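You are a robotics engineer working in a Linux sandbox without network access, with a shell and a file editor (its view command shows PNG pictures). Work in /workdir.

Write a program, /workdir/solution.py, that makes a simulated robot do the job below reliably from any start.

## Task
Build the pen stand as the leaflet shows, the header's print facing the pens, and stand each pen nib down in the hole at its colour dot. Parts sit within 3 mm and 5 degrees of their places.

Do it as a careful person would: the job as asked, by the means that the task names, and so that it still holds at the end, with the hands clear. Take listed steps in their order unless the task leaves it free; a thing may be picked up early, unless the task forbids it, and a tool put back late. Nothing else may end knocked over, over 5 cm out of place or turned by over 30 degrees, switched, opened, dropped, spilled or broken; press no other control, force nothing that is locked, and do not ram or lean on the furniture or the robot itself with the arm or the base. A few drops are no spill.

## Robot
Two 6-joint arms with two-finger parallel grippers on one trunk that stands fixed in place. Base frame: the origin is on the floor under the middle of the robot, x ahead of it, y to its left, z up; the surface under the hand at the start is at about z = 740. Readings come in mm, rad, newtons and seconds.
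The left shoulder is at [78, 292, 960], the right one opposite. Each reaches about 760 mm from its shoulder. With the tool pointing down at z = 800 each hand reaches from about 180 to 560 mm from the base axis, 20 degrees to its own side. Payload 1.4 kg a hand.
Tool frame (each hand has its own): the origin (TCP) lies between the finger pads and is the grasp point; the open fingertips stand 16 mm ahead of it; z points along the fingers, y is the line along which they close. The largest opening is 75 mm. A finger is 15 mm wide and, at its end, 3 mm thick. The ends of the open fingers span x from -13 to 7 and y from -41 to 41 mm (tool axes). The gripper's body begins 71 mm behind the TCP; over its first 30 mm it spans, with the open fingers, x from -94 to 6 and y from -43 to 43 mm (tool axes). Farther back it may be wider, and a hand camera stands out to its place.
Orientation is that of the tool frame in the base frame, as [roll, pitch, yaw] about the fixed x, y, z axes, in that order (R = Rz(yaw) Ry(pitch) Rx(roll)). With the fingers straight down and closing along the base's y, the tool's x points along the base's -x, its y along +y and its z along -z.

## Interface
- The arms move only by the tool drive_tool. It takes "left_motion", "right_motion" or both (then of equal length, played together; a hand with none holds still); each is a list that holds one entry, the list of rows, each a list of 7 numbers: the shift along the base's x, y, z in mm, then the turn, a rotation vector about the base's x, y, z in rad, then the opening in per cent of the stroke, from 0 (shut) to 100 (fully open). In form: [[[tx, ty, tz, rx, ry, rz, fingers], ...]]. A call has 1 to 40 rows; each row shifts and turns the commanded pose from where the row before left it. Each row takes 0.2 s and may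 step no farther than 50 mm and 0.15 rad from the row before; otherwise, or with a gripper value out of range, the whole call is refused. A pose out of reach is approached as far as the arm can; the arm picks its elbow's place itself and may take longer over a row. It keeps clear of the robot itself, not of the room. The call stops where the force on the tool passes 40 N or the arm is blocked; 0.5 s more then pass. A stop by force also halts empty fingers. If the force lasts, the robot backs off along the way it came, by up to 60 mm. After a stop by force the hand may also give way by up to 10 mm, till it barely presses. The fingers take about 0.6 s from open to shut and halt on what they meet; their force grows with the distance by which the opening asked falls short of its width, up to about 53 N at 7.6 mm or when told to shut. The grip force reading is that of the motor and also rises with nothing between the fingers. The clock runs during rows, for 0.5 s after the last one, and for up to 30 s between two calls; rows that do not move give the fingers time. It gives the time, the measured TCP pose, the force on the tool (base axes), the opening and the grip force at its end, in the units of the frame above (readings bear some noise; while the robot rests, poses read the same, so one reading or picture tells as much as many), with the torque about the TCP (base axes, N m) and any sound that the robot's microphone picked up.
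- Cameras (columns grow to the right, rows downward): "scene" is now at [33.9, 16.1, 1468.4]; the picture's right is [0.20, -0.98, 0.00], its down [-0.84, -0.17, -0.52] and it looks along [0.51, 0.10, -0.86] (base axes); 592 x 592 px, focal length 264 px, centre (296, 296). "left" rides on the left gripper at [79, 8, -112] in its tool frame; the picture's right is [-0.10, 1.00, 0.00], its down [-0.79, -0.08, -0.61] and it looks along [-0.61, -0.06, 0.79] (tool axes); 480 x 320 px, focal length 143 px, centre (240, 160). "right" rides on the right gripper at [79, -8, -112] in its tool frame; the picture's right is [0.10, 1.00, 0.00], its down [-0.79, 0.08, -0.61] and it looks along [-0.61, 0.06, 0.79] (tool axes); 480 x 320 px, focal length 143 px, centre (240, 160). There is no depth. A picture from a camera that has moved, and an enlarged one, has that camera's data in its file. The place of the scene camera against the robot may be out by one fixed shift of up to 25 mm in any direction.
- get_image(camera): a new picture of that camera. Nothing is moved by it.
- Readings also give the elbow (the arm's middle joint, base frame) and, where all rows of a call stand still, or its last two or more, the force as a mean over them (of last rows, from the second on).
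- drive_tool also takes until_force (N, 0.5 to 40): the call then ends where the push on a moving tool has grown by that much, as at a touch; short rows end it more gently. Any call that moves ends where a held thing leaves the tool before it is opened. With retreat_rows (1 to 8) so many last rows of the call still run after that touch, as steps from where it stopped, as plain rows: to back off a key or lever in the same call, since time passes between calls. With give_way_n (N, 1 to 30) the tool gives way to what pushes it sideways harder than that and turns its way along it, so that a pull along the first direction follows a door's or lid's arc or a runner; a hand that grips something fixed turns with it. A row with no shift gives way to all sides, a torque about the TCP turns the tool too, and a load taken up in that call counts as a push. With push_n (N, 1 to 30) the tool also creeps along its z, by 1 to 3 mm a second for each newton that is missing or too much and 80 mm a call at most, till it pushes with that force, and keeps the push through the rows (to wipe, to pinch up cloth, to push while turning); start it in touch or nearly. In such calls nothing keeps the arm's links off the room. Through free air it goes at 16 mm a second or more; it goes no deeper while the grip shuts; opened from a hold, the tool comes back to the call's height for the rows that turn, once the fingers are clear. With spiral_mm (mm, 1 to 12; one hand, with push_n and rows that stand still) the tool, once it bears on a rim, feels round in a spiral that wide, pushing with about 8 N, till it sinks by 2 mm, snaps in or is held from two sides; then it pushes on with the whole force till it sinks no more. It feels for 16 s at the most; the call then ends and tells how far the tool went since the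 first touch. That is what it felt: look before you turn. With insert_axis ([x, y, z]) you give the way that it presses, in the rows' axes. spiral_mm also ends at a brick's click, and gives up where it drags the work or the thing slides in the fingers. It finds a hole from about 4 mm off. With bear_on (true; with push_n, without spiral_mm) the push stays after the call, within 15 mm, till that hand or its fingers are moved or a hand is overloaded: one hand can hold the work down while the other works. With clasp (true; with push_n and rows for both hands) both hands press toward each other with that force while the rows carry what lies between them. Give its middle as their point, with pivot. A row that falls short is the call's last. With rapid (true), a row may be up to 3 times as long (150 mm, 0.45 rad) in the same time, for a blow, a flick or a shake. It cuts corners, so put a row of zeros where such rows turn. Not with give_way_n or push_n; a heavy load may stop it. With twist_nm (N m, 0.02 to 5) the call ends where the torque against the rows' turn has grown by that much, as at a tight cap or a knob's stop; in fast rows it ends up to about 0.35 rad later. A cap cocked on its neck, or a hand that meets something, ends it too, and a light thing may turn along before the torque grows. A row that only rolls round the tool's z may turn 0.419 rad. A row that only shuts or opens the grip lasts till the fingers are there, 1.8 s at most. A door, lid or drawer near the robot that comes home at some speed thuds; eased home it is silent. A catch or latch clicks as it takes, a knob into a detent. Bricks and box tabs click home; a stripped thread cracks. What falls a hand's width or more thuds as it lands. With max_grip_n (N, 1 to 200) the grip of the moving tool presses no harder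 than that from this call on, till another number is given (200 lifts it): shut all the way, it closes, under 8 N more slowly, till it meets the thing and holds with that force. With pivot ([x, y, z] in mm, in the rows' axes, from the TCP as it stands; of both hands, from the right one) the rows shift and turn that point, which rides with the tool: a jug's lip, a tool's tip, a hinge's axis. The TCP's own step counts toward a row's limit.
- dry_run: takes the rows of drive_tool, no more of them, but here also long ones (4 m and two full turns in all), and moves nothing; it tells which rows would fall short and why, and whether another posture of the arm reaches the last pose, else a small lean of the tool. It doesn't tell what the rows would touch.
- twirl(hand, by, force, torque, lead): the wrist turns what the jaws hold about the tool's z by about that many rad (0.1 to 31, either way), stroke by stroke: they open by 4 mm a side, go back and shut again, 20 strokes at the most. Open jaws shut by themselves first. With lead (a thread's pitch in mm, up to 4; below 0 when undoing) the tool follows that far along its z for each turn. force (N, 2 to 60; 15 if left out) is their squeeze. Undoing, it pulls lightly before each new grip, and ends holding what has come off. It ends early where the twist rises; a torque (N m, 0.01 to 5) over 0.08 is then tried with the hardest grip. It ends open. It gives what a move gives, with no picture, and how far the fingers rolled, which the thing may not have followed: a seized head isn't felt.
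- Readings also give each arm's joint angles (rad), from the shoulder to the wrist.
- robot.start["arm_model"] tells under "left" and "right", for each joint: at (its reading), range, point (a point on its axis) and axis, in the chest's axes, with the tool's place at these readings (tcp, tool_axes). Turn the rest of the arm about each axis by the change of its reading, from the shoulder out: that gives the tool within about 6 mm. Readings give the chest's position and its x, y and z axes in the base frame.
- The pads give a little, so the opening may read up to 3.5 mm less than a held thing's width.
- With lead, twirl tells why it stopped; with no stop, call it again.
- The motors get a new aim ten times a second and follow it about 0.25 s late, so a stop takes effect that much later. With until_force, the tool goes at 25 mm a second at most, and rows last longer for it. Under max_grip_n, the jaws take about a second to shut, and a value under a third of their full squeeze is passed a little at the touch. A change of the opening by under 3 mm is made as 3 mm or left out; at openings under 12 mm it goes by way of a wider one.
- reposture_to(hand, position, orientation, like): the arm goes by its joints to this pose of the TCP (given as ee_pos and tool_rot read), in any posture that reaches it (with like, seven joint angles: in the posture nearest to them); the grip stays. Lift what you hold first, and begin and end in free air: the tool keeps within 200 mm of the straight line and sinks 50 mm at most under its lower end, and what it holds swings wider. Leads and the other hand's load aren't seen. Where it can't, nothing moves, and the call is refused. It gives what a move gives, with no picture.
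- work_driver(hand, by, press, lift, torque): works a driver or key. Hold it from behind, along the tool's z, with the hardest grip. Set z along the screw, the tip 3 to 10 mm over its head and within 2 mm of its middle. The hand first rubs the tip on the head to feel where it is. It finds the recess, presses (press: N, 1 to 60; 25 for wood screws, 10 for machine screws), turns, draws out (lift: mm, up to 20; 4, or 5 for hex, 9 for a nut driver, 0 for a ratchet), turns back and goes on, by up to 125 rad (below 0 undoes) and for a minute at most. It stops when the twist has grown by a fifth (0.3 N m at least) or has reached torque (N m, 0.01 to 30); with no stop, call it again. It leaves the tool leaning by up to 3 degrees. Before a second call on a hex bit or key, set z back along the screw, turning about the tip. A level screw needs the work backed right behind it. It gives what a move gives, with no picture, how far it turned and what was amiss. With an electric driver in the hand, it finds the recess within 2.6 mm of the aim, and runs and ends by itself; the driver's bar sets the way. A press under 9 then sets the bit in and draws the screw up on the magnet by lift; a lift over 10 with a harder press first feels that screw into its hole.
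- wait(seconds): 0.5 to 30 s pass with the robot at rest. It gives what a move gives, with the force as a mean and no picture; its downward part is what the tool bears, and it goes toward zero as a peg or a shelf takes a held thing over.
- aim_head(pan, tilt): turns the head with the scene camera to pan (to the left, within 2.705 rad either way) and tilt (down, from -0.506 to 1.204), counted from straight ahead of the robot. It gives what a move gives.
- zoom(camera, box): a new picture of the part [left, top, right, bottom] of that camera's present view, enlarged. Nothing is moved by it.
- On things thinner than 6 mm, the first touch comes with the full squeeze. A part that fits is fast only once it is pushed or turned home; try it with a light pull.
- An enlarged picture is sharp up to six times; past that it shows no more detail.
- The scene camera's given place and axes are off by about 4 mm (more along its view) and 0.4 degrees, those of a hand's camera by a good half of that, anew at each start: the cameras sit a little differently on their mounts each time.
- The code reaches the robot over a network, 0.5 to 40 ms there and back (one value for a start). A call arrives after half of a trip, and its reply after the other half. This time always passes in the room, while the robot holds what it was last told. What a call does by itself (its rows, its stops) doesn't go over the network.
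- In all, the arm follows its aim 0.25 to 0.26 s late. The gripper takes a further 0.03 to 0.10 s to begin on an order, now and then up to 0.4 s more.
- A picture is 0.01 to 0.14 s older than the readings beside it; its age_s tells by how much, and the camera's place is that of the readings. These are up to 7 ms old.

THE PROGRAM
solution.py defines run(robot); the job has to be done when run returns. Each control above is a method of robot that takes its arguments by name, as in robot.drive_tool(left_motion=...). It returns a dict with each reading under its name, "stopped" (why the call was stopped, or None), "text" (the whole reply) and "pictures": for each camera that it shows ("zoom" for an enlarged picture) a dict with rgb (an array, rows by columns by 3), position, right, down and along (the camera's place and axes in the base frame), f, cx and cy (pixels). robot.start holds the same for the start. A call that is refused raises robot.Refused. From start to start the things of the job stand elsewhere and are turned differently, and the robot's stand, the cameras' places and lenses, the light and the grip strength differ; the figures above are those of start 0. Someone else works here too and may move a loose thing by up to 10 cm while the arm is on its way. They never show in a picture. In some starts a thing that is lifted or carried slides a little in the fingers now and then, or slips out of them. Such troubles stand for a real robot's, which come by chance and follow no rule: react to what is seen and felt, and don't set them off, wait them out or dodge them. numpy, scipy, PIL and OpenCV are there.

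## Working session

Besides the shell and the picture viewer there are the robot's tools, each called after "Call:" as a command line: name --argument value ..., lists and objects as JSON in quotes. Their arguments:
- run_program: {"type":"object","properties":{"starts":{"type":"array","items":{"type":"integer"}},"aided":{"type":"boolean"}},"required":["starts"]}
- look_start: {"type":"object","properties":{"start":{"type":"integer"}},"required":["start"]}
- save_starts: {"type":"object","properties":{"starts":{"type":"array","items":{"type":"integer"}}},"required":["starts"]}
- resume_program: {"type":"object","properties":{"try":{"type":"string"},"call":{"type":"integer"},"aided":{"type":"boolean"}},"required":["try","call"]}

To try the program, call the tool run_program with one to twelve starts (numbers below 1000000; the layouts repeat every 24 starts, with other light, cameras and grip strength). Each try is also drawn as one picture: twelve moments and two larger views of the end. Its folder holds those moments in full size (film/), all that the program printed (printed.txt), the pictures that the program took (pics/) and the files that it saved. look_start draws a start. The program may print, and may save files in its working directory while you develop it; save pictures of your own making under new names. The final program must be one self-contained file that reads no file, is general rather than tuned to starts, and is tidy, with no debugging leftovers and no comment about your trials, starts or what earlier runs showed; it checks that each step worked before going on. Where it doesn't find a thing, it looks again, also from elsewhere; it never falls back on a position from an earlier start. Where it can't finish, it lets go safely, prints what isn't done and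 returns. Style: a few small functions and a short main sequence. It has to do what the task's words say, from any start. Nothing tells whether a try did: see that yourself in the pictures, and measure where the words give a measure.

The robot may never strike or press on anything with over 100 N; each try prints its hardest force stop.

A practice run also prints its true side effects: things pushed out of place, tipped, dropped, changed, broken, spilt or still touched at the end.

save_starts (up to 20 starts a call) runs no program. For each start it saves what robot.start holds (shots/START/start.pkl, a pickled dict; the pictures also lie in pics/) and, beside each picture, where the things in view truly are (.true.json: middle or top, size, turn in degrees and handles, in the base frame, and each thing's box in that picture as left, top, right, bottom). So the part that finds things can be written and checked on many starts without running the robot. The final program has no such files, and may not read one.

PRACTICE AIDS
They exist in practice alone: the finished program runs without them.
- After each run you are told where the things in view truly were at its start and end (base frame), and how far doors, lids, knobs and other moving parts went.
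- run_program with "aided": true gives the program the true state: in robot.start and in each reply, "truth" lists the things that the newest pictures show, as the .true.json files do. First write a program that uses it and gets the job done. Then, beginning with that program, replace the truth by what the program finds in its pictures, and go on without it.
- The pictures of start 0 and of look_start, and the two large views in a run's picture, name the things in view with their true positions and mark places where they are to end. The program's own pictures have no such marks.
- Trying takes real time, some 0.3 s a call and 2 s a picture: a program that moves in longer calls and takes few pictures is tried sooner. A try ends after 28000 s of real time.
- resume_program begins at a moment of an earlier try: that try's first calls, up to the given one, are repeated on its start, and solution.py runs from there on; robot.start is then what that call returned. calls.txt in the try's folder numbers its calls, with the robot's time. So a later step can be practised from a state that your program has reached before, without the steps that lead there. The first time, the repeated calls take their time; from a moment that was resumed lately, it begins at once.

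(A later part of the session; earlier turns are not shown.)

```bash
cd /workdir; ls; wc -l src/*.py; cat build.py
```

```text
build.py
fitkin.py
inhand.py
leaf.pkl
lk.py
mont.py
pic.py
pics
resume.py
runs
shots
solution.py
src
start0
tab.py
tab.txt
   210 src/arm.py
   169 src/cell.py
    29 src/dbg.py
    55 src/dev.py
   295 src/job.py
   145 src/kin.py
    39 src/log.py
   245 src/plan.py
   196 src/see.py
   231 src/shapes.py
   213 src/shapes_old.py
    49 src/study.py
   213 src/vis.py
   226 src/vis_old.py
  2315 total
import sys,re
# python3 build.py [final] [extra files]
args=sys.argv[1:]; final='final' in args; extra=[a for a in args if a!='final']
import os
parts=[f for f in ['kin','shapes','vis','arm','cell','plan','see','job'] if os.path.exists(f'/workdir/src/{f}.py')]
s=''.join(open(f'/workdir/src/{f}.py').read() for f in parts)
if final: s='\n'.join(l for l in s.split('\n') if '#DBG' not in l)
else: s+='\n'+open('/workdir/src/dbg.py').read()+'\n'+open('/workdir/src/log.py').read()+''.join('\n'+open(f).read() for f in extra)
compile(s,'solution.py','exec'); open('/workdir/solution.py','w').write(s); print(s.count('\n'),'lines')
```

```bash
cd /workdir; cat src/kin.py src/shapes.py
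```

```text
import collections
import contextlib
import functools
import itertools
import numpy as np
import cv2
from scipy.linalg import block_diag
from scipy.optimize import linear_sum_assignment
from scipy.spatial import ConvexHull
from scipy.spatial.transform import Rotation as Rot

# ---------------------------------------------------------------- frames

X, Y, Z = np.eye(3)
DOWN = np.diag([-1.0, 1.0, -1.0])
TABLE = 740.0


def rx(a):
    return np.array([[1, 0, 0], [0, np.cos(a), -np.sin(a)], [0, np.sin(a), np.cos(a)]])


def ry(a):
    return np.array([[np.cos(a), 0, np.sin(a)], [0, 1, 0], [-np.sin(a), 0, np.cos(a)]])


def rz(a):
    return np.array([[np.cos(a), -np.sin(a), 0], [np.sin(a), np.cos(a), 0], [0, 0, 1]])


def expm(v):
    return cv2.Rodrigues(np.array(v, float))[0]


def rotvec(R):
    return Rot.from_matrix(R).as_rotvec()


def pose(p=(0, 0, 0), R=np.eye(3)):
    T = np.eye(4)
    T[:3, :3], T[:3, 3] = R, p
    return T


def flat(x, y, yaw, z=TABLE):
    return pose((x, y, z), rz(yaw))


def up(height):
    return pose((0, 0, height))


def back(distance):
    return pose((0, 0, -distance))


def yaw_of(T):
    return np.arctan2(T[1, 0], T[0, 0])


def level(T):
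    """The nearest pose that lies flat on the table."""
    return flat(*T[:2, 3], yaw_of(T))


def inv(T):
    return pose(-T[:3, :3].T @ T[:3, 3], T[:3, :3].T)


def apply(T, P):
    return np.asarray(P, float) @ T[:3, :3].T + T[:3, 3]


def twist(T):
    return np.r_[T[:3, 3], rotvec(T[:3, :3])]


def blend(A, B, t):
    return pose(A[:3, 3] + t * (B[:3, 3] - A[:3, 3]), expm(t * rotvec(B[:3, :3] @ A[:3, :3].T)) @ A[:3, :3])


def offset(A, B, points):
    """How far the points lie apart in two poses: sideways, and higher in the first."""
    d = apply(A, points) - apply(B, points)
    return norm(d[:, :2]).max(), d[:, 2].max()


def norm(v):
    return np.linalg.norm(v, axis=-1)


def unit(v):
    return np.asarray(v, float) / np.maximum(norm(v), 1e-9)[..., None]


def wrap(a):
    return (a + np.pi) % (2 * np.pi) - np.pi


# ---------------------------------------------------------------- arm kinematics

SIGN = {'left': -1, 'right': 1}
LOW = np.array([-2.583, -1.536, 0.45, -1.536, 0.035, -2.059])
HIGH = np.array([3.019, 2.059, 3.054, 1.536, 3.107, 2.059])


def link_frames(hand, q):
    """The frames of the six links; the last one is the tool's."""
    s = SIGN[hand]
    T1 = pose((60, -300 * s, 960), rz(s * q[0]))
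    T2 = T1 @ pose((20, 0, 0), ry(q[1]))
    T3 = T2 @ pose((0, 0, 264), ry(q[2]))
    T4 = T3 @ pose((-60, 0, 245), ry(q[3]))
    T5 = T4 @ pose((0, 0, 74), rx(s * (q[4] - np.pi / 2)))
    return np.stack([T1, T2, T3, T4, T5, T5 @ pose(R=rz(s * q[5])) @ pose((44, 0, 166.3))])


def fk(hand, q):
    return link_frames(hand, q)[-1]


def ik(hand, T):
    """Joint angles for one tool pose or an array of them; far outside the ranges where there are none."""
    s, fore = SIGN[hand], np.hypot(60, 245)
    x, z = T[..., :3, 0], T[..., :3, 2]
    w = T[..., :3, 3] - 44 * x - 166.3 * z - (60, -300 * s, 960)
    yaw = np.arctan2(w[..., 1], w[..., 0])
    c, n = np.cos(yaw), np.sin(yaw)
    xr, xt, zr, zt = (v[..., 0] * a + v[..., 1] * b for v in (x, z) for a, b in ((c, n), (-n, c)))
    pitch, side = np.arctan2(zr, z[..., 2]) % (2 * np.pi), np.arcsin(np.clip(-zt, -1, 1))
    sp, cp = np.sin(pitch), np.cos(pitch)
    roll = np.arctan2(xt * np.cos(side) + (xr * sp + x[..., 2] * cp) * np.sin(side), xr * cp - x[..., 2] * sp)
    r, h = np.hypot(w[..., 0], w[..., 1]) - 20 - 74 * sp, w[..., 2] - 74 * cp
    bend = (r * r + h * h - 264 ** 2 - fore ** 2) / (2 * 264 * fore)
    e = np.arccos(np.clip(bend, -1, 1))
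    q2 = np.arctan2(r, h) - np.arctan2(fore * np.sin(e), 264 + fore * np.cos(e))
    q3 = e + np.arctan2(60, 245) - np.maximum(bend - 1, 0)
    return np.stack([s * yaw, q2, q3, pitch - q2 - q3, np.pi / 2 + s * side, s * roll], -1)


def slack(q):
    """How far the joints are from the ends of their ranges."""
    return np.minimum(q - LOW, HIGH - q).min(-1)




# ---------------------------------------------------------------- shapes

def directions(vectors):
    """Eight unit vectors that hold each of the given directions once at least."""
    vectors = unit(vectors)
    first = ~np.tril(np.abs(vectors @ vectors.T) > 0.999, -1).any(1)
    return np.resize(vectors[first], (8, 3))


class Solid:
    """The convex hull of up to sixteen points."""

    def __init__(self, points):
        points = np.array(points, float)
        hull = ConvexHull(points)
        self.corners, self.faces = np.resize(points, (16, 3)), np.unique(hull.equations.round(5), axis=0)
        self.spots = points[hull.simplices].mean(1)
        self.centre = (points.min(0) + points.max(0)) / 2
        self.radius = norm(points - self.centre).max()
        normals = self.faces[:, :3]
        on = np.abs(points @ normals.T + self.faces[:, 3]) < 0.01
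        i, j = np.nonzero(np.triu(on.astype(int) @ on.T > 1, 1))
        self.axes = np.vstack([directions(normals), directions(points[i] - points[j])])


def box(xs, ys, zs):
    return Solid([(x, y, z) for x in xs for y in ys for z in zs])


def rod(x, y, r, zs):
    return Solid([(x + r * np.cos(a), y + r * np.sin(a), z) for a in np.arange(8) * np.pi / 4 for z in zs])


def rect(x, y, w, h, z):
    return [(x + i * w / 2, y + j * h / 2, z) for i, j in ((-1, -1), (1, -1), (1, 1), (-1, 1))]


class Shape:
    """The solids that a thing fills, spots that show its colour, and sample points on its edges.

    A sample holds its place, the edge's direction, the normals of the two faces that meet there,
    the direction to the brighter side if that is known, and a radius if it is the outline of a rod.
    """

    def __init__(self, *solids):
        self.samples = np.zeros((0, 16))
        self.fill(*solids)

    def fill(self, *solids):
        self.solids = solids
        self.corners, self.axes = np.stack([s.corners for s in solids]), np.stack([s.axes for s in solids])
        self.middle, self.spots = (self.corners.min((0, 1)) + self.corners.max((0, 1))) / 2, np.vstack([s.spots for s in solids])
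        return self

    def at(self, T):
        """The corners and axes of the solids in a pose."""
        return np.concatenate([apply(T, self.corners), self.axes @ T[:3, :3].T], 1)

    def edge(self, a, b, n1, n2, bright=(0, 0, 0), radius=0, step=5):
        a, b = np.array(a, float), np.array(b, float)
        n = max(1, round(norm(b - a) / step))
        rows = [[*(a + (i + 0.5) / n * (b - a)), *unit(b - a), *n1, *n2, *bright, radius] for i in range(n)]
        self.samples = np.vstack([self.samples, rows])
        return self

    def prism(self, loop, normal, depth, bright=0, step=5):
        """A flat outline, anticlockwise about its normal, drawn out by depth against that normal."""
        top = np.array(loop, float)
        ahead, down = np.roll(top, -1, 0), -depth * normal
        outs = unit(np.cross(ahead - top, normal))
        for a, b, out, before in zip(top, ahead, outs, np.roll(outs, 1, 0)):
            self.edge(a, b, normal, out, -out * bright, step=step)
            self.edge(a + down, b + down, -normal, out, step=step)
            self.edge(a, a + down, out, before, step=step)
        return self

    def opening(self, loop, bright=1, step=5):
        """The chamfered rim of an opening in a top face. It shows sharply only from the side that hides its wall."""
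        loop = np.array(loop, float)
        for a, b in zip(loop, np.roll(loop, -1, 0)):
            out = unit(np.cross(b - a, Z))
            self.edge(a, b, unit(out + 0.2 * Z), unit(out + 0.2 * Z), out * bright, step=step)
        return self

    def bore(self, x, y, z, r, bright=1):
        return self.opening([(x + r * np.cos(a), y + r * np.sin(a), z) for a in np.arange(16) * np.pi / 8], bright)


def gap(A, B, far=40.0):
    """A close lower bound, up to far, on the distance between two sets of placed solids."""
    a, b = A[:, :16], B[:, :16]
    i, j = np.nonzero(np.maximum(a.min(1)[:, None] - b.max(1), b.min(1) - a.max(1)[:, None]).max(2) < far)
    if not len(i):
        return far
    across = np.cross(A[i, 24:, None], B[j, None, 24:]).reshape(len(i), -1, 3)
    axes = unit(np.concatenate([A[i, 16:24], B[j, 16:24], across + 1e-7], 1)).transpose(0, 2, 1)
    a, b = a[i] @ axes, b[j] @ axes
    return min(far, np.maximum(a.min(1) - b.max(1), b.min(1) - a.max(1)).max(1).min())


FRONT_HOLES, BACK_HOLES, SPARE_HOLES = (-46, 0, 46), (-30, 30), (-84, -42, 0, 42, 84)


def slab(w, d, h, bright=0):
    return Shape(box((-w / 2, w / 2), (-d / 2, d / 2), (0, h))).prism(rect(0, 0, w, d, h), Z, h, bright)


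def base_shape():
    s = slab(196, 140, 22, bright=1)
    for opening in ((-80, -10, 7.6, 82.6), (80, -10, 7.6, 82.6), (0, 56, 122.6, 5.6), (0, 18, 134.6, 44.6)):
        s.opening(rect(*opening, 22))
    for x in FRONT_HOLES:
        s.bore(x, -38, 22, 7.1)
    return s.fill(box((-98, 98), (-70, 70), (0, 14)), box((-98, 98), (-70, -3.5), (14, 22)), box((-98, 98), (39.5, 70), (14, 22)),
                  box((-98, -66.5), (-4, 40), (14, 22)), box((66.5, 98), (-4, 40), (14, 22)))


def panel_shape():
    outline = [(-40, 0), (40, 0), (40, 15), (54, 15), (54, 107), (39, 107), (39, 117), (17, 117), (17, 107), (2, 107),
               (2, 65), (-17, 65), (-17, 75), (-39, 75), (-39, 65), (-52, 65), (-52, 15), (-40, 15)]
    fields = (((-40, 40), (0, 15)), ((-52, 54), (15, 65)), ((2, 54), (65, 107)), ((17, 39), (107, 117)), ((-39, -17), (65, 75)))
    return Shape(*(box((-2.5, 2.5), *f) for f in fields)).prism([(2.5, y, z) for y, z in outline], X, 5, step=4)


def header_shape():
    outline = [(-60, 0), (60, 0), (60, 15), (75, 15), (75, 240), (-75, 240), (-75, 15), (-60, 15)]
    s = Shape(box((-60, 60), (-1.5, 1.5), (0, 15)), box((-75, 75), (-1.5, 1.5), (15, 240)))
    return s.prism([(x, -1.5, z) for x, z in outline], -Y, 3).edge((-75, -1.5, 185), (75, -1.5, 185), -Y, -Y, -Z)


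def block_shape():
    s = slab(132, 42, 46)
    for x in BACK_HOLES:
        s.bore(x, 0, 46, 7.1)
    return s


def plate_shape(holes):
    s = slab(184, 46, 6)
    for x in (-80, 80):
        s.opening(rect(x, 0, 5.6, 22.6, 5), bright=0, step=3)
    for x in holes:
        s.bore(x, 0, 5, 6.1, bright=0)
    return s


def pen_shape():
    s = Shape(rod(0, 0, 5.5, (0, 148)))
    s.spots = rod(0, 0, 5.5, (128, 140)).corners
    for (low, high, r), side in itertools.product(((22, 48, 5.4), (48, 118, 5), (118, 145, 5.5)), (-1, 1)):
        s.edge((0, 0, low), (0, 0, high), Z, Z, radius=r * side, step=4 if r == 5 else 2)
    for z, r, facing in ((48, 5.2, None), (118, 5.5, None), (145.5, 5.4, Z)):
        ring = [r * rz(a)[0] + z * Z for a in np.arange(13) * np.pi / 6]
        for a, b in zip(ring, ring[1:]):
            out = unit(np.cross(Z, b - a))
            s.edge(a, b, out, out if facing is None else facing)
    return s


def rest_shape():
    s = Shape(box((-66, -54), (-75, 75), (0, 14)), box((54, 66), (-75, 75), (0, 14)), box((-54, 54), (-8, 8), (0, 7)))
    return s.prism(rect(-60, 0, 12, 150, 14), Z, 14, 1).prism(rect(60, 0, 12, 150, 14), Z, 14, 1)


def leaflet_shape():
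    sheet = np.array([(-214, 60, 0), (214, 60, 0), (214, 218, 268), (-214, 218, 268)], float)
    normal = unit(np.cross(X, sheet[3] - sheet[0]))
    return Shape(Solid([*sheet, *(sheet[2:] * (1, 1, 0))])).prism(sheet, normal, 1, bright=1, step=12)


def finger_shape(side):
    def part(*outline):
        return Solid([(x, side * y, z) for x, z, thick in outline for y in (0, thick)])
    s = Shape(part((-5, 16, 2.5), (6, 16, 2.5), (7, -8, 6), (-27, -8, 6)), part((7, -8, 6), (-27, -8, 6), (7, -60, 26), (-70, -60, 26)),
              part((-50, -36, 17), (-95, -60, 27), (-95, -72, 27), (7, -72, 27), (7, -60, 27)))
    for line in (((7.1, 20.9, -48), (6.8, 7.8, -16)), ((6.2, 5.7, -4), (6.1, 2.7, 13)),
                 ((-43.6, 1.7, -30), (-21.9, 0.3, -6)), ((-17.3, 0, 0), (-5.5, 0, 12))):
        s.edge(*np.multiply(line, (1, side, 1)), X, -Z, step=2.5)
    return s


def palm_shape(side):
    lens = Solid(apply(pose((88, 8 * side, -119), ry(-0.657)), box((-12, 12), (-12, 12), (-12, 10)).corners[:8]))
    return Shape(box((-95, 6), (-45, 45), (-92, -63)), rod(-44, 0, 33, (-196, -92)), box((-95, -70), (-16, 16), (-112, -92)),
                 box((-15, 80), (4 * side - 7, 4 * side + 7), (-128, -117)), lens)


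LINKS = (Shape(box((-45, 55), (-48, 48), (-65, 35))), Shape(box((-38, 38), (-40, 40), (70, 295))),
         Shape(box((-95, -25), (-36, 36), (20, 275)), box((-60, 35), (-36, 36), (-35, 60))),
         Shape(Solid(apply(pose((0, 0, 74), ry(np.pi / 2)), rod(0, 0, 32, (-103, -30)).corners)),
               Solid([(x, y, z) for y in (-34, 34) for x, z in ((32, -25), (-25, -32), (-60, 10), (-60, 74), (0, 74), (32, 25))])))


def spread(shift, turn):
    """A pose's covariance, from its deviations in mm and degrees."""
    return np.diag(np.r_[np.broadcast_to(shift, 3), np.radians(np.broadcast_to(turn, 3))] ** 2 + 1e-12)


class Body:
    """A frame, fixed to its parent or to the room, with the covariance of its pose and perhaps a shape."""

    def __init__(self, local, shape=None, parent=None, name='', doubt=spread(0, 0)):
        self.local, self.shape, self.parent, self.name, self.doubt = local, shape, parent, name, doubt

    @property
    def T(self):
        return self.local if self.parent is None else self.parent.T @ self.local

    def chain(self):
        return [self] + (self.parent.chain() if self.parent else [])

    def attach(self, parent):
        self.local, self.parent = inv(parent.T) @ self.T if parent else self.T, parent

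    def loosen(self, shift, turn, frame=np.eye(4)):
        """Add to the doubt, along and about the axes of a frame that is given in the body's own."""
        R = frame[:3, :3]
        A = np.block([[R, np.cross(frame[:3, 3], R.T).T], [0 * R, R]])
        self.doubt = self.doubt + A @ spread(shift, turn) @ A.T

    def root(self):
        return np.linalg.cholesky(self.doubt)

    def learn(self, z, cov):
        self.doubt = self.root() @ cov @ self.root().T + spread(0.05, 0.02)


def solids_of(bodies):
    return np.concatenate([b.shape.at(b.T) for b in bodies])
```

```bash
cd /workdir; cat src/vis.py src/arm.py
```

```text
# ---------------------------------------------------------------- fitting shapes to pictures

def hidden(eye, points, bodies, own=None):
    """Which points the bodies cover from the eye; its own housing covers nothing."""
    out = np.zeros(len(points), bool)
    for body in bodies:
        T = inv(body.T)
        start = apply(T, eye)
        rays = apply(T, points) - start
        length = norm(rays)
        for solid in body.shape.solids:
            to = solid.centre - start
            near = np.flatnonzero(~out & (to @ to - (rays @ to / length).clip(0, length) ** 2 < (solid.radius + 1) ** 2))
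            if len(near):
                rate = rays[near] @ solid.faces[:, :3].T
                t = -(solid.faces[:, :3] @ start + solid.faces[:, 3] + (0.4 if body is own else -0.8)) / np.where(rate == 0, 1e-9, rate)
                enter, leave = np.where(rate < 0, t, 0).max(1).clip(25 / length[near]), np.where(rate >= 0, t, 9).min(1)
                out[near] = enter < np.minimum(leave, 1 - 0.3 / length[near])
    return out


def camera_pose(pic):
    u, _, v = np.linalg.svd(np.stack([pic['right'], pic['down'], pic['along']], 1))
    return pose(pic['position'], u @ v)


class View:
    """A picture, and the body of the camera that took it."""

    def __init__(self, pic, camera):
        self.camera, self.f, self.c = camera, float(pic['f']), np.array([pic['cx'], pic['cy']], float) - 0.5
        self.rgb, self._maps = np.asarray(pic['rgb'], np.float32), None
        self.size, self.taken = np.array(self.rgb.shape[1::-1]), np.zeros(self.rgb.shape[:2], np.uint8)

    def project(self, P):
        Q = apply(inv(self.camera.T), P)
        return Q[..., :2] / np.maximum(Q[..., 2:], 1) * self.f + self.c

    def sample(self, uv):
        uv = uv.astype(np.float32)
        return cv2.remap(self.rgb, uv[..., 0], uv[..., 1], cv2.INTER_LINEAR, borderMode=cv2.BORDER_REPLICATE)

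    def colour(self, points, scene=(), own=None):
        """The median colour of those points that the camera sees."""
        uv = self.project(points)
        seen = (uv > 0).all(1) & (uv < self.size - 1).all(1) & ~hidden(self.camera.T[:3, 3], points, scene, own)
        return np.median(self.sample(uv[None, seen])[0], 0) if seen.any() else np.zeros(3)

    def discount(self, bodies, printed):
        """Mark the edges that known bodies account for, and all that is printed on some of them."""
        for e in (Edges(self, body, bodies) for body in bodies):
            half = e.tangent * 3 * self.f / norm(e.P - self.camera.T[:3, 3])[:, None]
            cv2.polylines(self.taken, list(np.rint(np.stack([e.uv - half, e.uv + half], 1)).astype(np.int32)), False, 1, 3)
            if e.body in printed and len(e.uv) > 2:
                cv2.fillConvexPoly(self.taken, cv2.convexHull(np.rint(e.uv).astype(np.int32)), 1)

    def miss(self, uv, normal):
        """The distance in pixels from each point to the nearest edge that runs across its normal."""
        if self._maps is None:
            soft = cv2.GaussianBlur(np.sqrt(self.rgb + 20) * 20, (0, 0), 1.05)
            gx, gy = (cv2.Sobel(soft, cv2.CV_32F, i, 1 - i) for i in (1, 0))
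            top = (gx * gx + gy * gy).argmax(2)[..., None]
            gx, gy = (np.take_along_axis(g, top, 2)[..., 0] for g in (gx, gy))
            edges = cv2.Canny(gx.astype(np.int16), gy.astype(np.int16), 14, 26, L2gradient=True) > 255 * self.taken
            turn = np.arctan2(gy, gx) / np.pi * 8
            self._maps = np.stack([cv2.distanceTransform((~edges | (np.abs((turn - k + 4) % 8 - 4) > 0.9)).astype(np.uint8), cv2.DIST_L2, 3)
                                   for k in range(8)])
            self._maps[:, [0, -1]] = self._maps[:, :, [0, -1]] = 99
        at = np.rint(uv).astype(np.int32).clip(0, self.size - 1)
        return self._maps[np.round(np.arctan2(normal[:, 1], normal[:, 0]) / np.pi * 8).astype(int) % 8, at[..., 1], at[..., 0]]


class Edges:
    """The visible edge samples of one body in one view, and how they move with the free bodies."""

    def __init__(self, view, body, scene=(), free=(), keep=None):
        T, C, samples = body.T, view.camera.T, body.shape.samples
        P = apply(T, samples[:, :3])
        along, n1, n2, bright = (samples[:, i:i + 3] @ T[:3, :3].T for i in (3, 6, 9, 12))
        P = P + samples[:, 15:] * unit(np.cross(along, P - C[:3, 3]))
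        if keep is None:
            back, uv = unit(C[:3, 3] - P), view.project(P)
            keep = (np.maximum((back * n1).sum(1), (back * n2).sum(1)) > 0.08) | (samples[:, 15] != 0)
            keep &= ((P - C[:3, 3]) @ C[:3, 2] > 20) & (uv > 3).all(1) & (uv < view.size - 4).all(1)
            keep &= np.abs((back * along).sum(1)) < 0.97
            keep[keep] = ~hidden(C[:3, 3], P[keep], scene, body)
        self.view, self.body, self.keep, self.P = view, body, keep, P[keep]
        self.uv, Q = view.project(self.P), apply(inv(C), self.P)
        D = (np.eye(3)[:2] - Q[:, :2, None] / Q[:, 2:, None] * Z) * view.f / Q[:, 2:, None] @ C[:3, :3].T
        self.tangent = unit(np.einsum('nij,nj->ni', D, along[keep]))
        self.normal = self.tangent[:, ::-1] * (-1, 1)
        self.sign = np.sign(np.einsum('ni,nij,nj->n', self.normal, D, bright[keep]))
        self.motion = np.zeros((len(Q), 2, 6 * len(free)))
        for k, b in enumerate(free):
            sense = (b in body.chain()) - (b in view.camera.chain())
            if sense:
                R, arms = b.T[:3, :3], self.P - b.T[:3, 3]
                self.motion[:, :, 6 * k:6 * k + 3] = sense * D @ R
                self.motion[:, :, 6 * k + 3:6 * k + 6] = sense * D @ np.cross(R.T, arms[:, None]).transpose(0, 2, 1)
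        self.J = np.einsum('ni,nik->nk', self.normal, self.motion)

    def measure(self, reach):
        """The offset in pixels to the likeliest edge in the picture, and how clear that edge is."""
        if not len(self.uv):
            return np.zeros(0), np.zeros(0)
        s = np.arange(-reach - 1.5, reach + 1.6, 0.5)
        line = self.uv[:, None] + s[:, None] * self.normal[:, None]
        profile = sum(self.view.sample(line + t * self.tangent[:, None]) for t in (-2, -1, 0, 1, 2)) / 5
        slope = (profile[:, 4:] - profile[:, :-4] + profile[:, 3:-1] - profile[:, 1:-3]) / 3
        g = np.sqrt((slope ** 2).mean(2))
        a, b, c = g[:, :-2], g[:, 1:-1], g[:, 2:]
        at = s[3:-3] + 0.25 * (a - c) / np.minimum(a - 2 * b + c, -1e-6)
        clear = b * b / (b * b + 16) * ((b >= a) & (b > c)) * np.where(slope[:, 1:-1].sum(2) * self.sign[:, None] < 0, 0.1, 1)
        pick = (clear * b ** 0.25 / (1 + (at / (0.5 * reach)) ** 2)).argmax(1)[:, None]
        return np.take_along_axis(at, pick, 1)[:, 0].clip(-reach, reach), np.take_along_axis(clear, pick, 1)[:, 0]


class Fit:
    """Moves the free bodies, within their doubts, until the edges lie on those in the pictures."""

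    def __init__(self, free, scene):
        self.free, self.scene, self.start = list(free), scene, [b.local for b in free]
        self.roots = [b.root() for b in free]
        self.S = block_diag(*self.roots)
        self.z, self.cov, self.sets = np.zeros(self.S.shape[1]), np.eye(self.S.shape[1]), []

    def put(self, z):
        self.z = z
        for body, T, d in zip(self.free, self.start, (self.S @ z).reshape(-1, 6)):
            body.local = T @ pose(d[:3], expm(d[3:]))

    def search(self, view, bodies):
        """A random search from coarse to fine."""
        sets = [Edges(view, b, self.scene, self.free) for b in bodies]
        uv, normal, J = (np.concatenate([getattr(e, k) for e in sets]) for k in ('uv', 'normal', 'motion'))
        if len(uv) < 8:
            return
        rng = np.random.default_rng(0)
        some, root = rng.permutation(len(uv))[:160], np.linalg.cholesky(self.cov + 1e-12 * np.eye(len(self.z)))
        uv, normal, J = uv[some], normal[some], (J[some] @ self.S @ root).reshape(2 * len(some), -1)
        U, px, V = np.linalg.svd(J / np.sqrt(len(uv)), full_matrices=False)
        U, px, V = U[:, :6] * np.sqrt(len(uv)), px[:6] + 1e-9, V[:6]
        if px[0] < 1:
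            return
        tries, tolerance = rng.normal(size=(2000, 6)) * px * 1.3 * (np.arange(2000) > 0)[:, None], max(px[0] * 0.5, 2.0)
        while True:
            cost = np.minimum(view.miss(uv + (tries @ U.T).reshape(len(tries), -1, 2), normal) / tolerance, 1).mean(1)
            best = distinct(tries[np.argsort(cost + 0.006 * ((tries / px) ** 2).sum(1))[:400]], 0.5 * tolerance, 12)
            if tolerance < 1.6:
                return self.put(self.z + root @ V.T @ (best[0] / px))
            tries = np.repeat(best, 80, 0)
            size = rng.uniform(0.3, 1, (len(tries), 1)) * (np.arange(len(tries)) % 80 > 0)[:, None]
            tries += rng.normal(size=tries.shape) * np.minimum(0.45 * tolerance, px) * size
            tolerance *= 0.7

    def refine(self, reaches):
        for reach in reaches:
            self.sets = [Edges(e.view, e.body, free=self.free, keep=e.keep) for e in self.sets]
            found = [e.measure(reach) for e in self.sets]
            d, clear = (np.concatenate(v) for v in zip(*found))
            J, dz = np.concatenate([e.J for e in self.sets]) @ self.S, np.zeros(len(self.z))
            for _ in range(5):
                weight = clear / (1 + ((d - J @ dz) / (0.3 * reach)) ** 2) ** 2
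                self.cov = np.linalg.inv(J.T * weight @ J + np.eye(len(dz)))
                dz = self.cov @ (J.T @ (weight * d) - self.z)
            self.put(self.z + dz)
        for e, (d, clear) in zip(self.sets, found):
            e.hits = (np.abs(d - e.J @ self.S @ dz) < 1.2) & (clear > 0.25)

    def add(self, view, *bodies):
        self.search(view, bodies)
        self.sets += [Edges(view, b, self.scene) for b in bodies]
        self.refine((5, 3, 2, 2))
        return self

    def support(self, *bodies, view=None, unseen=0):
        """The share of the bodies' visible samples that found an edge. With few samples it tends to the value for unseen."""
        hits = np.concatenate([[]] + [e.hits for e in self.sets if e.body in bodies and view in (None, e.view)])
        return (hits.sum() + 8 * unseen) / (len(hits) + 8)

    def undo(self):
        self.put(0 * self.z)

    def keep(self):
        ends = np.cumsum([root.shape[1] for root in self.roots])
        for body, a, b in zip(self.free, np.r_[0, ends], ends):
            body.learn(self.z[a:b], self.cov[a:b, a:b])


def distinct(rows, apart, most):
    """The first rows that lie apart from each other."""
    kept = []
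    while len(rows) and len(kept) < most:
        kept.append(rows[0])
        rows = rows[norm(rows - rows[0]) > apart]
    return np.array(kept)


def scan_table(view, group, rests, yaws):
    """The likeliest poses of a group's first body anywhere on the table, in any of its ways of resting."""
    body, found, rng = group[0], [], np.random.default_rng(0)
    shifts = np.stack(np.meshgrid(*[np.arange(-135, 136, 9)] * 2, [0]), -1).reshape(-1, 3)
    for (k, rest), yaw, x, y in itertools.product(enumerate(rests), np.radians(yaws), (290, 560), (-410, -137, 137, 410)):
        body.local = flat(x, y, yaw) @ rest
        sets = [Edges(view, b, group) for b in group]
        P, normal = np.vstack([e.P for e in sets]), np.vstack([e.normal for e in sets])
        some = rng.permutation(len(P))[:70]
        if len(some) > 10:
            cost = np.minimum(view.miss(view.project(P[some] + shifts[:, None]), normal[some]) / (view.f / 90), 1).mean(1)
            found += [(cost[i], x + shifts[i, 0], y + shifts[i, 1], 80 * np.cos(yaw), 80 * np.sin(yaw), 99 * k) for i in np.argsort(cost)[:4]]
    return [flat(x, y, np.arctan2(s, c)) @ rests[round(k / 99)] for x, y, c, s, k in distinct(np.array(sorted(found))[:, 1:], 22, 12)]


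# ---------------------------------------------------------------- the arms

STROKE = 75.0
SHAKE, STICKING = 1.9, np.radians([0.1, 0.45, -0.45, 0.25, 0.4, 0.2])
LEVERS = np.array([450, 450, 380, 280, 220, 150])
ROOM = Shape(box((0, 1000), (-900, 900), (600, TABLE)), box((-100, 162), (-430, 430), (860, 895)), box((-60, 50), (-50, 50), (895, 1500)),
             box((0, 1000), (690, 900), (600, 1100)), box((0, 1000), (-900, -690), (600, 1100))).at(np.eye(4))


class Trouble(Exception):
    """A step went wrong and has to be begun again."""


def eased(n):
    t = np.arange(1, n + 1) / n
    return t * t * (3 - 2 * t)


def row_between(A, B):
    return np.r_[B[:3, 3] - A[:3, 3], rotvec(B[:3, :3] @ A[:3, :3].T)]


class Arm(Body):
    """An arm. As a body it is the tool where it truly stands: the readings, put right by six joint offsets and a shift."""

    def __init__(self, robot, hand):
        super().__init__(np.eye(4), palm_shape(-SIGN[hand]), name=hand + ' hand')
        self.robot, self.hand, self.q, self.opening, self.calibrated = robot, hand, None, STROKE, False
        self.other = self.load = self.plan = None
        self.bias, self.doubt = np.zeros(9), np.diag(np.r_[np.radians([0.8, 0.5, 0.8, 2.5, 2.2, 2.5]), 15, 13, 4] ** 2)
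        self.fingers = {side: Body(np.eye(4), finger_shape(side), self) for side in (-1, 1)}
        self.links = [Body(np.eye(4), shape) for shape in LINKS]
        self.read(robot.start)
        self.aim, self.trim, self.gain = self.reading, np.zeros(6), 0.85
        self.mount = inv(self.reading) @ camera_pose(robot.start['pictures'][hand])
        self.camera = Body(self.mount, parent=self, name=hand, doubt=spread((1.5, 1.5, 3.5), 0.1))

    def bodies(self):
        return [self, *self.fingers.values(), *self.links]

    def frames(self, q):
        return pose(self.bias[6:]) @ link_frames(self.hand, q + self.bias[:6])

    def joints(self, T):
        """The joint readings at which the tool truly stands at T."""
        return ik(self.hand, pose(-self.bias[6:]) @ T) - self.bias[:6]

    def read(self, reply):
        self.reading = pose(reply[self.hand + '_ee_pos'], Rot.from_euler('xyz', reply[self.hand + '_tool_rot']).as_matrix())
        self.width, q = reply[self.hand + '_gripper_width'], ik(self.hand, self.reading)
        moved = 0 if self.q is None else norm((q - self.q) * LEVERS)
        self.doubt[:6, :6] += np.eye(6) * np.radians(1) ** 2 * (moved / 8000 + 0.004 * min(moved / 3, 1))
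        self.assume(q)

    def stir(self, scale):
        self.doubt[:6, :6] += np.eye(6) * np.radians(0.04 * scale) ** 2

    def assume(self, q):
        """Put the arm's bodies where these joint readings have them."""
        self.q = q
        *links, _, self.local = self.frames(q)
        for body, T in zip(self.links, links):
            body.local = T
        for side, finger in self.fingers.items():
            finger.local = pose((0, side * self.width / 2, 0))

    def slopes(self):
        """How the tool moves, in its own axes, with each of the nine errors."""
        T = self.frames(self.q)[-1]
        turns = [twist(inv(T) @ self.frames(self.q + dq)[-1]) * 1e4 for dq in np.eye(6) / 1e4]
        return np.column_stack(turns + [np.r_[axis, 0, 0, 0] for axis in T[:3, :3]])

    def root(self):
        return self.slopes() @ np.linalg.cholesky(self.doubt)

    def learn(self, z, cov):
        L, J = np.linalg.cholesky(self.doubt), self.slopes()
        self.bias = self.bias + L @ z
        self.bias += L @ np.linalg.pinv(J @ L) @ twist(inv(self.frames(self.q)[-1]) @ self.local)
        self.doubt = L @ cov @ L.T
        self.assume(self.q)

    def solids(self, q, opening):
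        """The solids of the fingers, of the palm and of the links."""
        *links, _, T = self.frames(q)
        fingers = [f.shape.at(T @ pose((0, side * opening / 2, 0))) for side, f in self.fingers.items()]
        return np.concatenate(fingers), self.shape.at(T), np.concatenate([s.at(L) for s, L in zip(LINKS, links)])

    def room(self, q, obstacles):
        """How much room the arm and its load have at these joint readings."""
        fingers, palm, links = self.solids(q, self.width)
        hand = [fingers, palm] + ([self.load.shape.at(self.frames(q)[-1] @ self.load.local)] if self.load else [])
        return min(gap(np.concatenate(hand + [links[1:]]), obstacles, 60), gap(np.concatenate(hand), links[:2], 60))

    def play(self, path):
        """Drive through poses that are given as readings, and come to rest."""
        path = path + path[-1:] * 2
        for start in range(0, len(path), 40):
            poses = [self.aim] + path[start:start + 40]
            rows = [[*map(float, row_between(A, B)), self.opening / STROKE * 100] for A, B in zip(poses, poses[1:])]
            reply = self.robot.drive_tool(**{self.hand + '_motion': [rows]})
            self.read(reply)
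            self.other.read(reply)
            self.aim = poses[-1]
            why = reply['stopped'] or next((reply[key] for key in reply if 'out of reach' in key), None)
            if why:
                self.aim = self.reading
                raise Trouble(f'the {self.name} stopped: {why}')

    def sweep(self, route):
        """Move through joint readings, easing into each of them."""
        path = []
        for a, b in zip([ik(self.hand, self.aim)] + route, route):
            for n in itertools.count(2 + int(norm((b - a) * LEVERS) / 60)):
                poses = [fk(self.hand, a + t * (b - a)) for t in (0, *eased(n))]
                steps = np.array([row_between(A, B) for A, B in zip(poses, poses[1:])])
                if norm(steps[:, :3]).max() < 42 and norm(steps[:, 3:]).max() < 0.135:
                    break
            path += poses[1:]
        self.trim, self.gain = np.zeros(6), 0.85
        self.play(path)

    def command(self, T, shake=0):
        """The pose to ask for so that the tool comes to T."""
        q = self.joints(T)
        if slack(q) < 0.015:
            raise Trouble(f'the {self.name} cannot reach there')
        return fk(self.hand, (q + self.trim + shake * STICKING).clip(LOW + 0.004, HIGH - 0.004))

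    def intended(self):
        """The true pose that the tool is aiming at."""
        return self.frames(ik(self.hand, self.aim) - self.trim)[-1]

    def trace(self, poses, shake=0):
        """Move through true poses. Small shakes of the joints, which die away at the end, free them from their friction."""
        shakes = shake * np.r_[np.ones(len(poses)), 1, 0.9, 0.8, 0.7, 0.6, 0][:None if shake else len(poses)]
        shakes[::2] *= -1
        self.play([self.command(T, k) for T, k in zip([*poses] + [poses[-1]] * 6, shakes)])

    def slide(self, T, pace=10, shake=0):
        """Move straight to T by so many mm a row."""
        start = self.intended()
        step = row_between(start, T)
        self.trace([blend(start, T, t) for t in eased(1 + int(max(norm(step[:3]), 300 * norm(step[3:])) / pace + 0.6))], shake)

    def settle(self, T, within, points=((0, 0, 16),), pace=10, tries=4):
        """Bring the tool to T until the given points, which ride with it, are within so many mm of their places."""
        for _ in range(tries):
            self.slide(T, pace, SHAKE)
            error = norm(apply(self.T, points) - apply(T, points)).max()
            log('    settle', self.hand, p6(inv(T) @ self.T), round(error, 1), np.degrees(self.trim))  #DBG
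            if error < within:
                return
            self.trim, self.gain = (self.trim + self.gain * (self.joints(T) - self.q)).clip(-0.03, 0.03), max(0.55 * self.gain, 0.3)

    def grip(self, opening):
        self.opening = min(opening, STROKE)
        self.play([self.aim])

    def holds(self, width):
        return max(0.6, width - 4.5) < self.width < width + 3

    def relax(self):
        """Aim at the pose that the tool has, so that it presses on nothing."""
        self.slide(self.T)


def find_route(arm, goal, obstacles, margin=22):
    """Joint readings that lead the arm to a goal in straight stretches: two random trees, then shortcuts. Or None."""
    ends = [(q, arm.room(q, obstacles) - 2) for q in (arm.q, goal)]

    def advance(a, b):
        length, t = norm((b - a) * LEVERS) + 1e-6, 0
        while t < 1:
            q = a + t * (b - a)
            spare = arm.room(q, obstacles) - min([margin] + [room + 0.12 * norm((q - end) * LEVERS) for end, room in ends])
            if spare < 0:
                return max(0, t - 25 / length)
            t += (7 + spare) / length
        return 1

    def grow(tree, target):
        way = min(tree, key=lambda w: norm((w[-1] - target) * LEVERS))
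        t = advance(way[-1], target)
        if t > 0:
            tree.append(way + [way[-1] + t * (target - way[-1])])
        return t

    rng, trees = np.random.default_rng(), ([[arm.q]], [[goal]])
    route = [arm.q, goal] if advance(arm.q, goal) == 1 else None
    for i in range(0 if route else 700):
        around = trees[i % 2][rng.integers(len(trees[i % 2]))][-1]
        target = (around + rng.normal(size=6) / LEVERS * rng.uniform(20, 140)).clip(LOW + 0.06, HIGH - 0.06)
        if grow(trees[i % 2], target) and grow(trees[1 - i % 2], trees[i % 2][-1][-1]) == 1:
            route = trees[0][-1] + trees[1][-1][-2::-1]
            break
    if not route:
        return None
    for _ in range(12 if len(route) > 2 else 0):
        i, (s, t) = rng.integers(1, len(route) - 1), rng.uniform(0.2, 1, 2)
        a, b = route[i] + s * (route[i - 1] - route[i]), route[i] + t * (route[i + 1] - route[i])
        if advance(a, b) == 1:
            route[i:i + 1] = [a, b]
    stops = [0]
    while stops[-1] < len(route) - 1:
        here = stops[-1]
        stops.append(next(k for k in range(len(route) - 1, here, -1) if k == here + 1 or advance(route[here], route[k]) == 1))
    return [route[k] for k in stops[1:]]
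```

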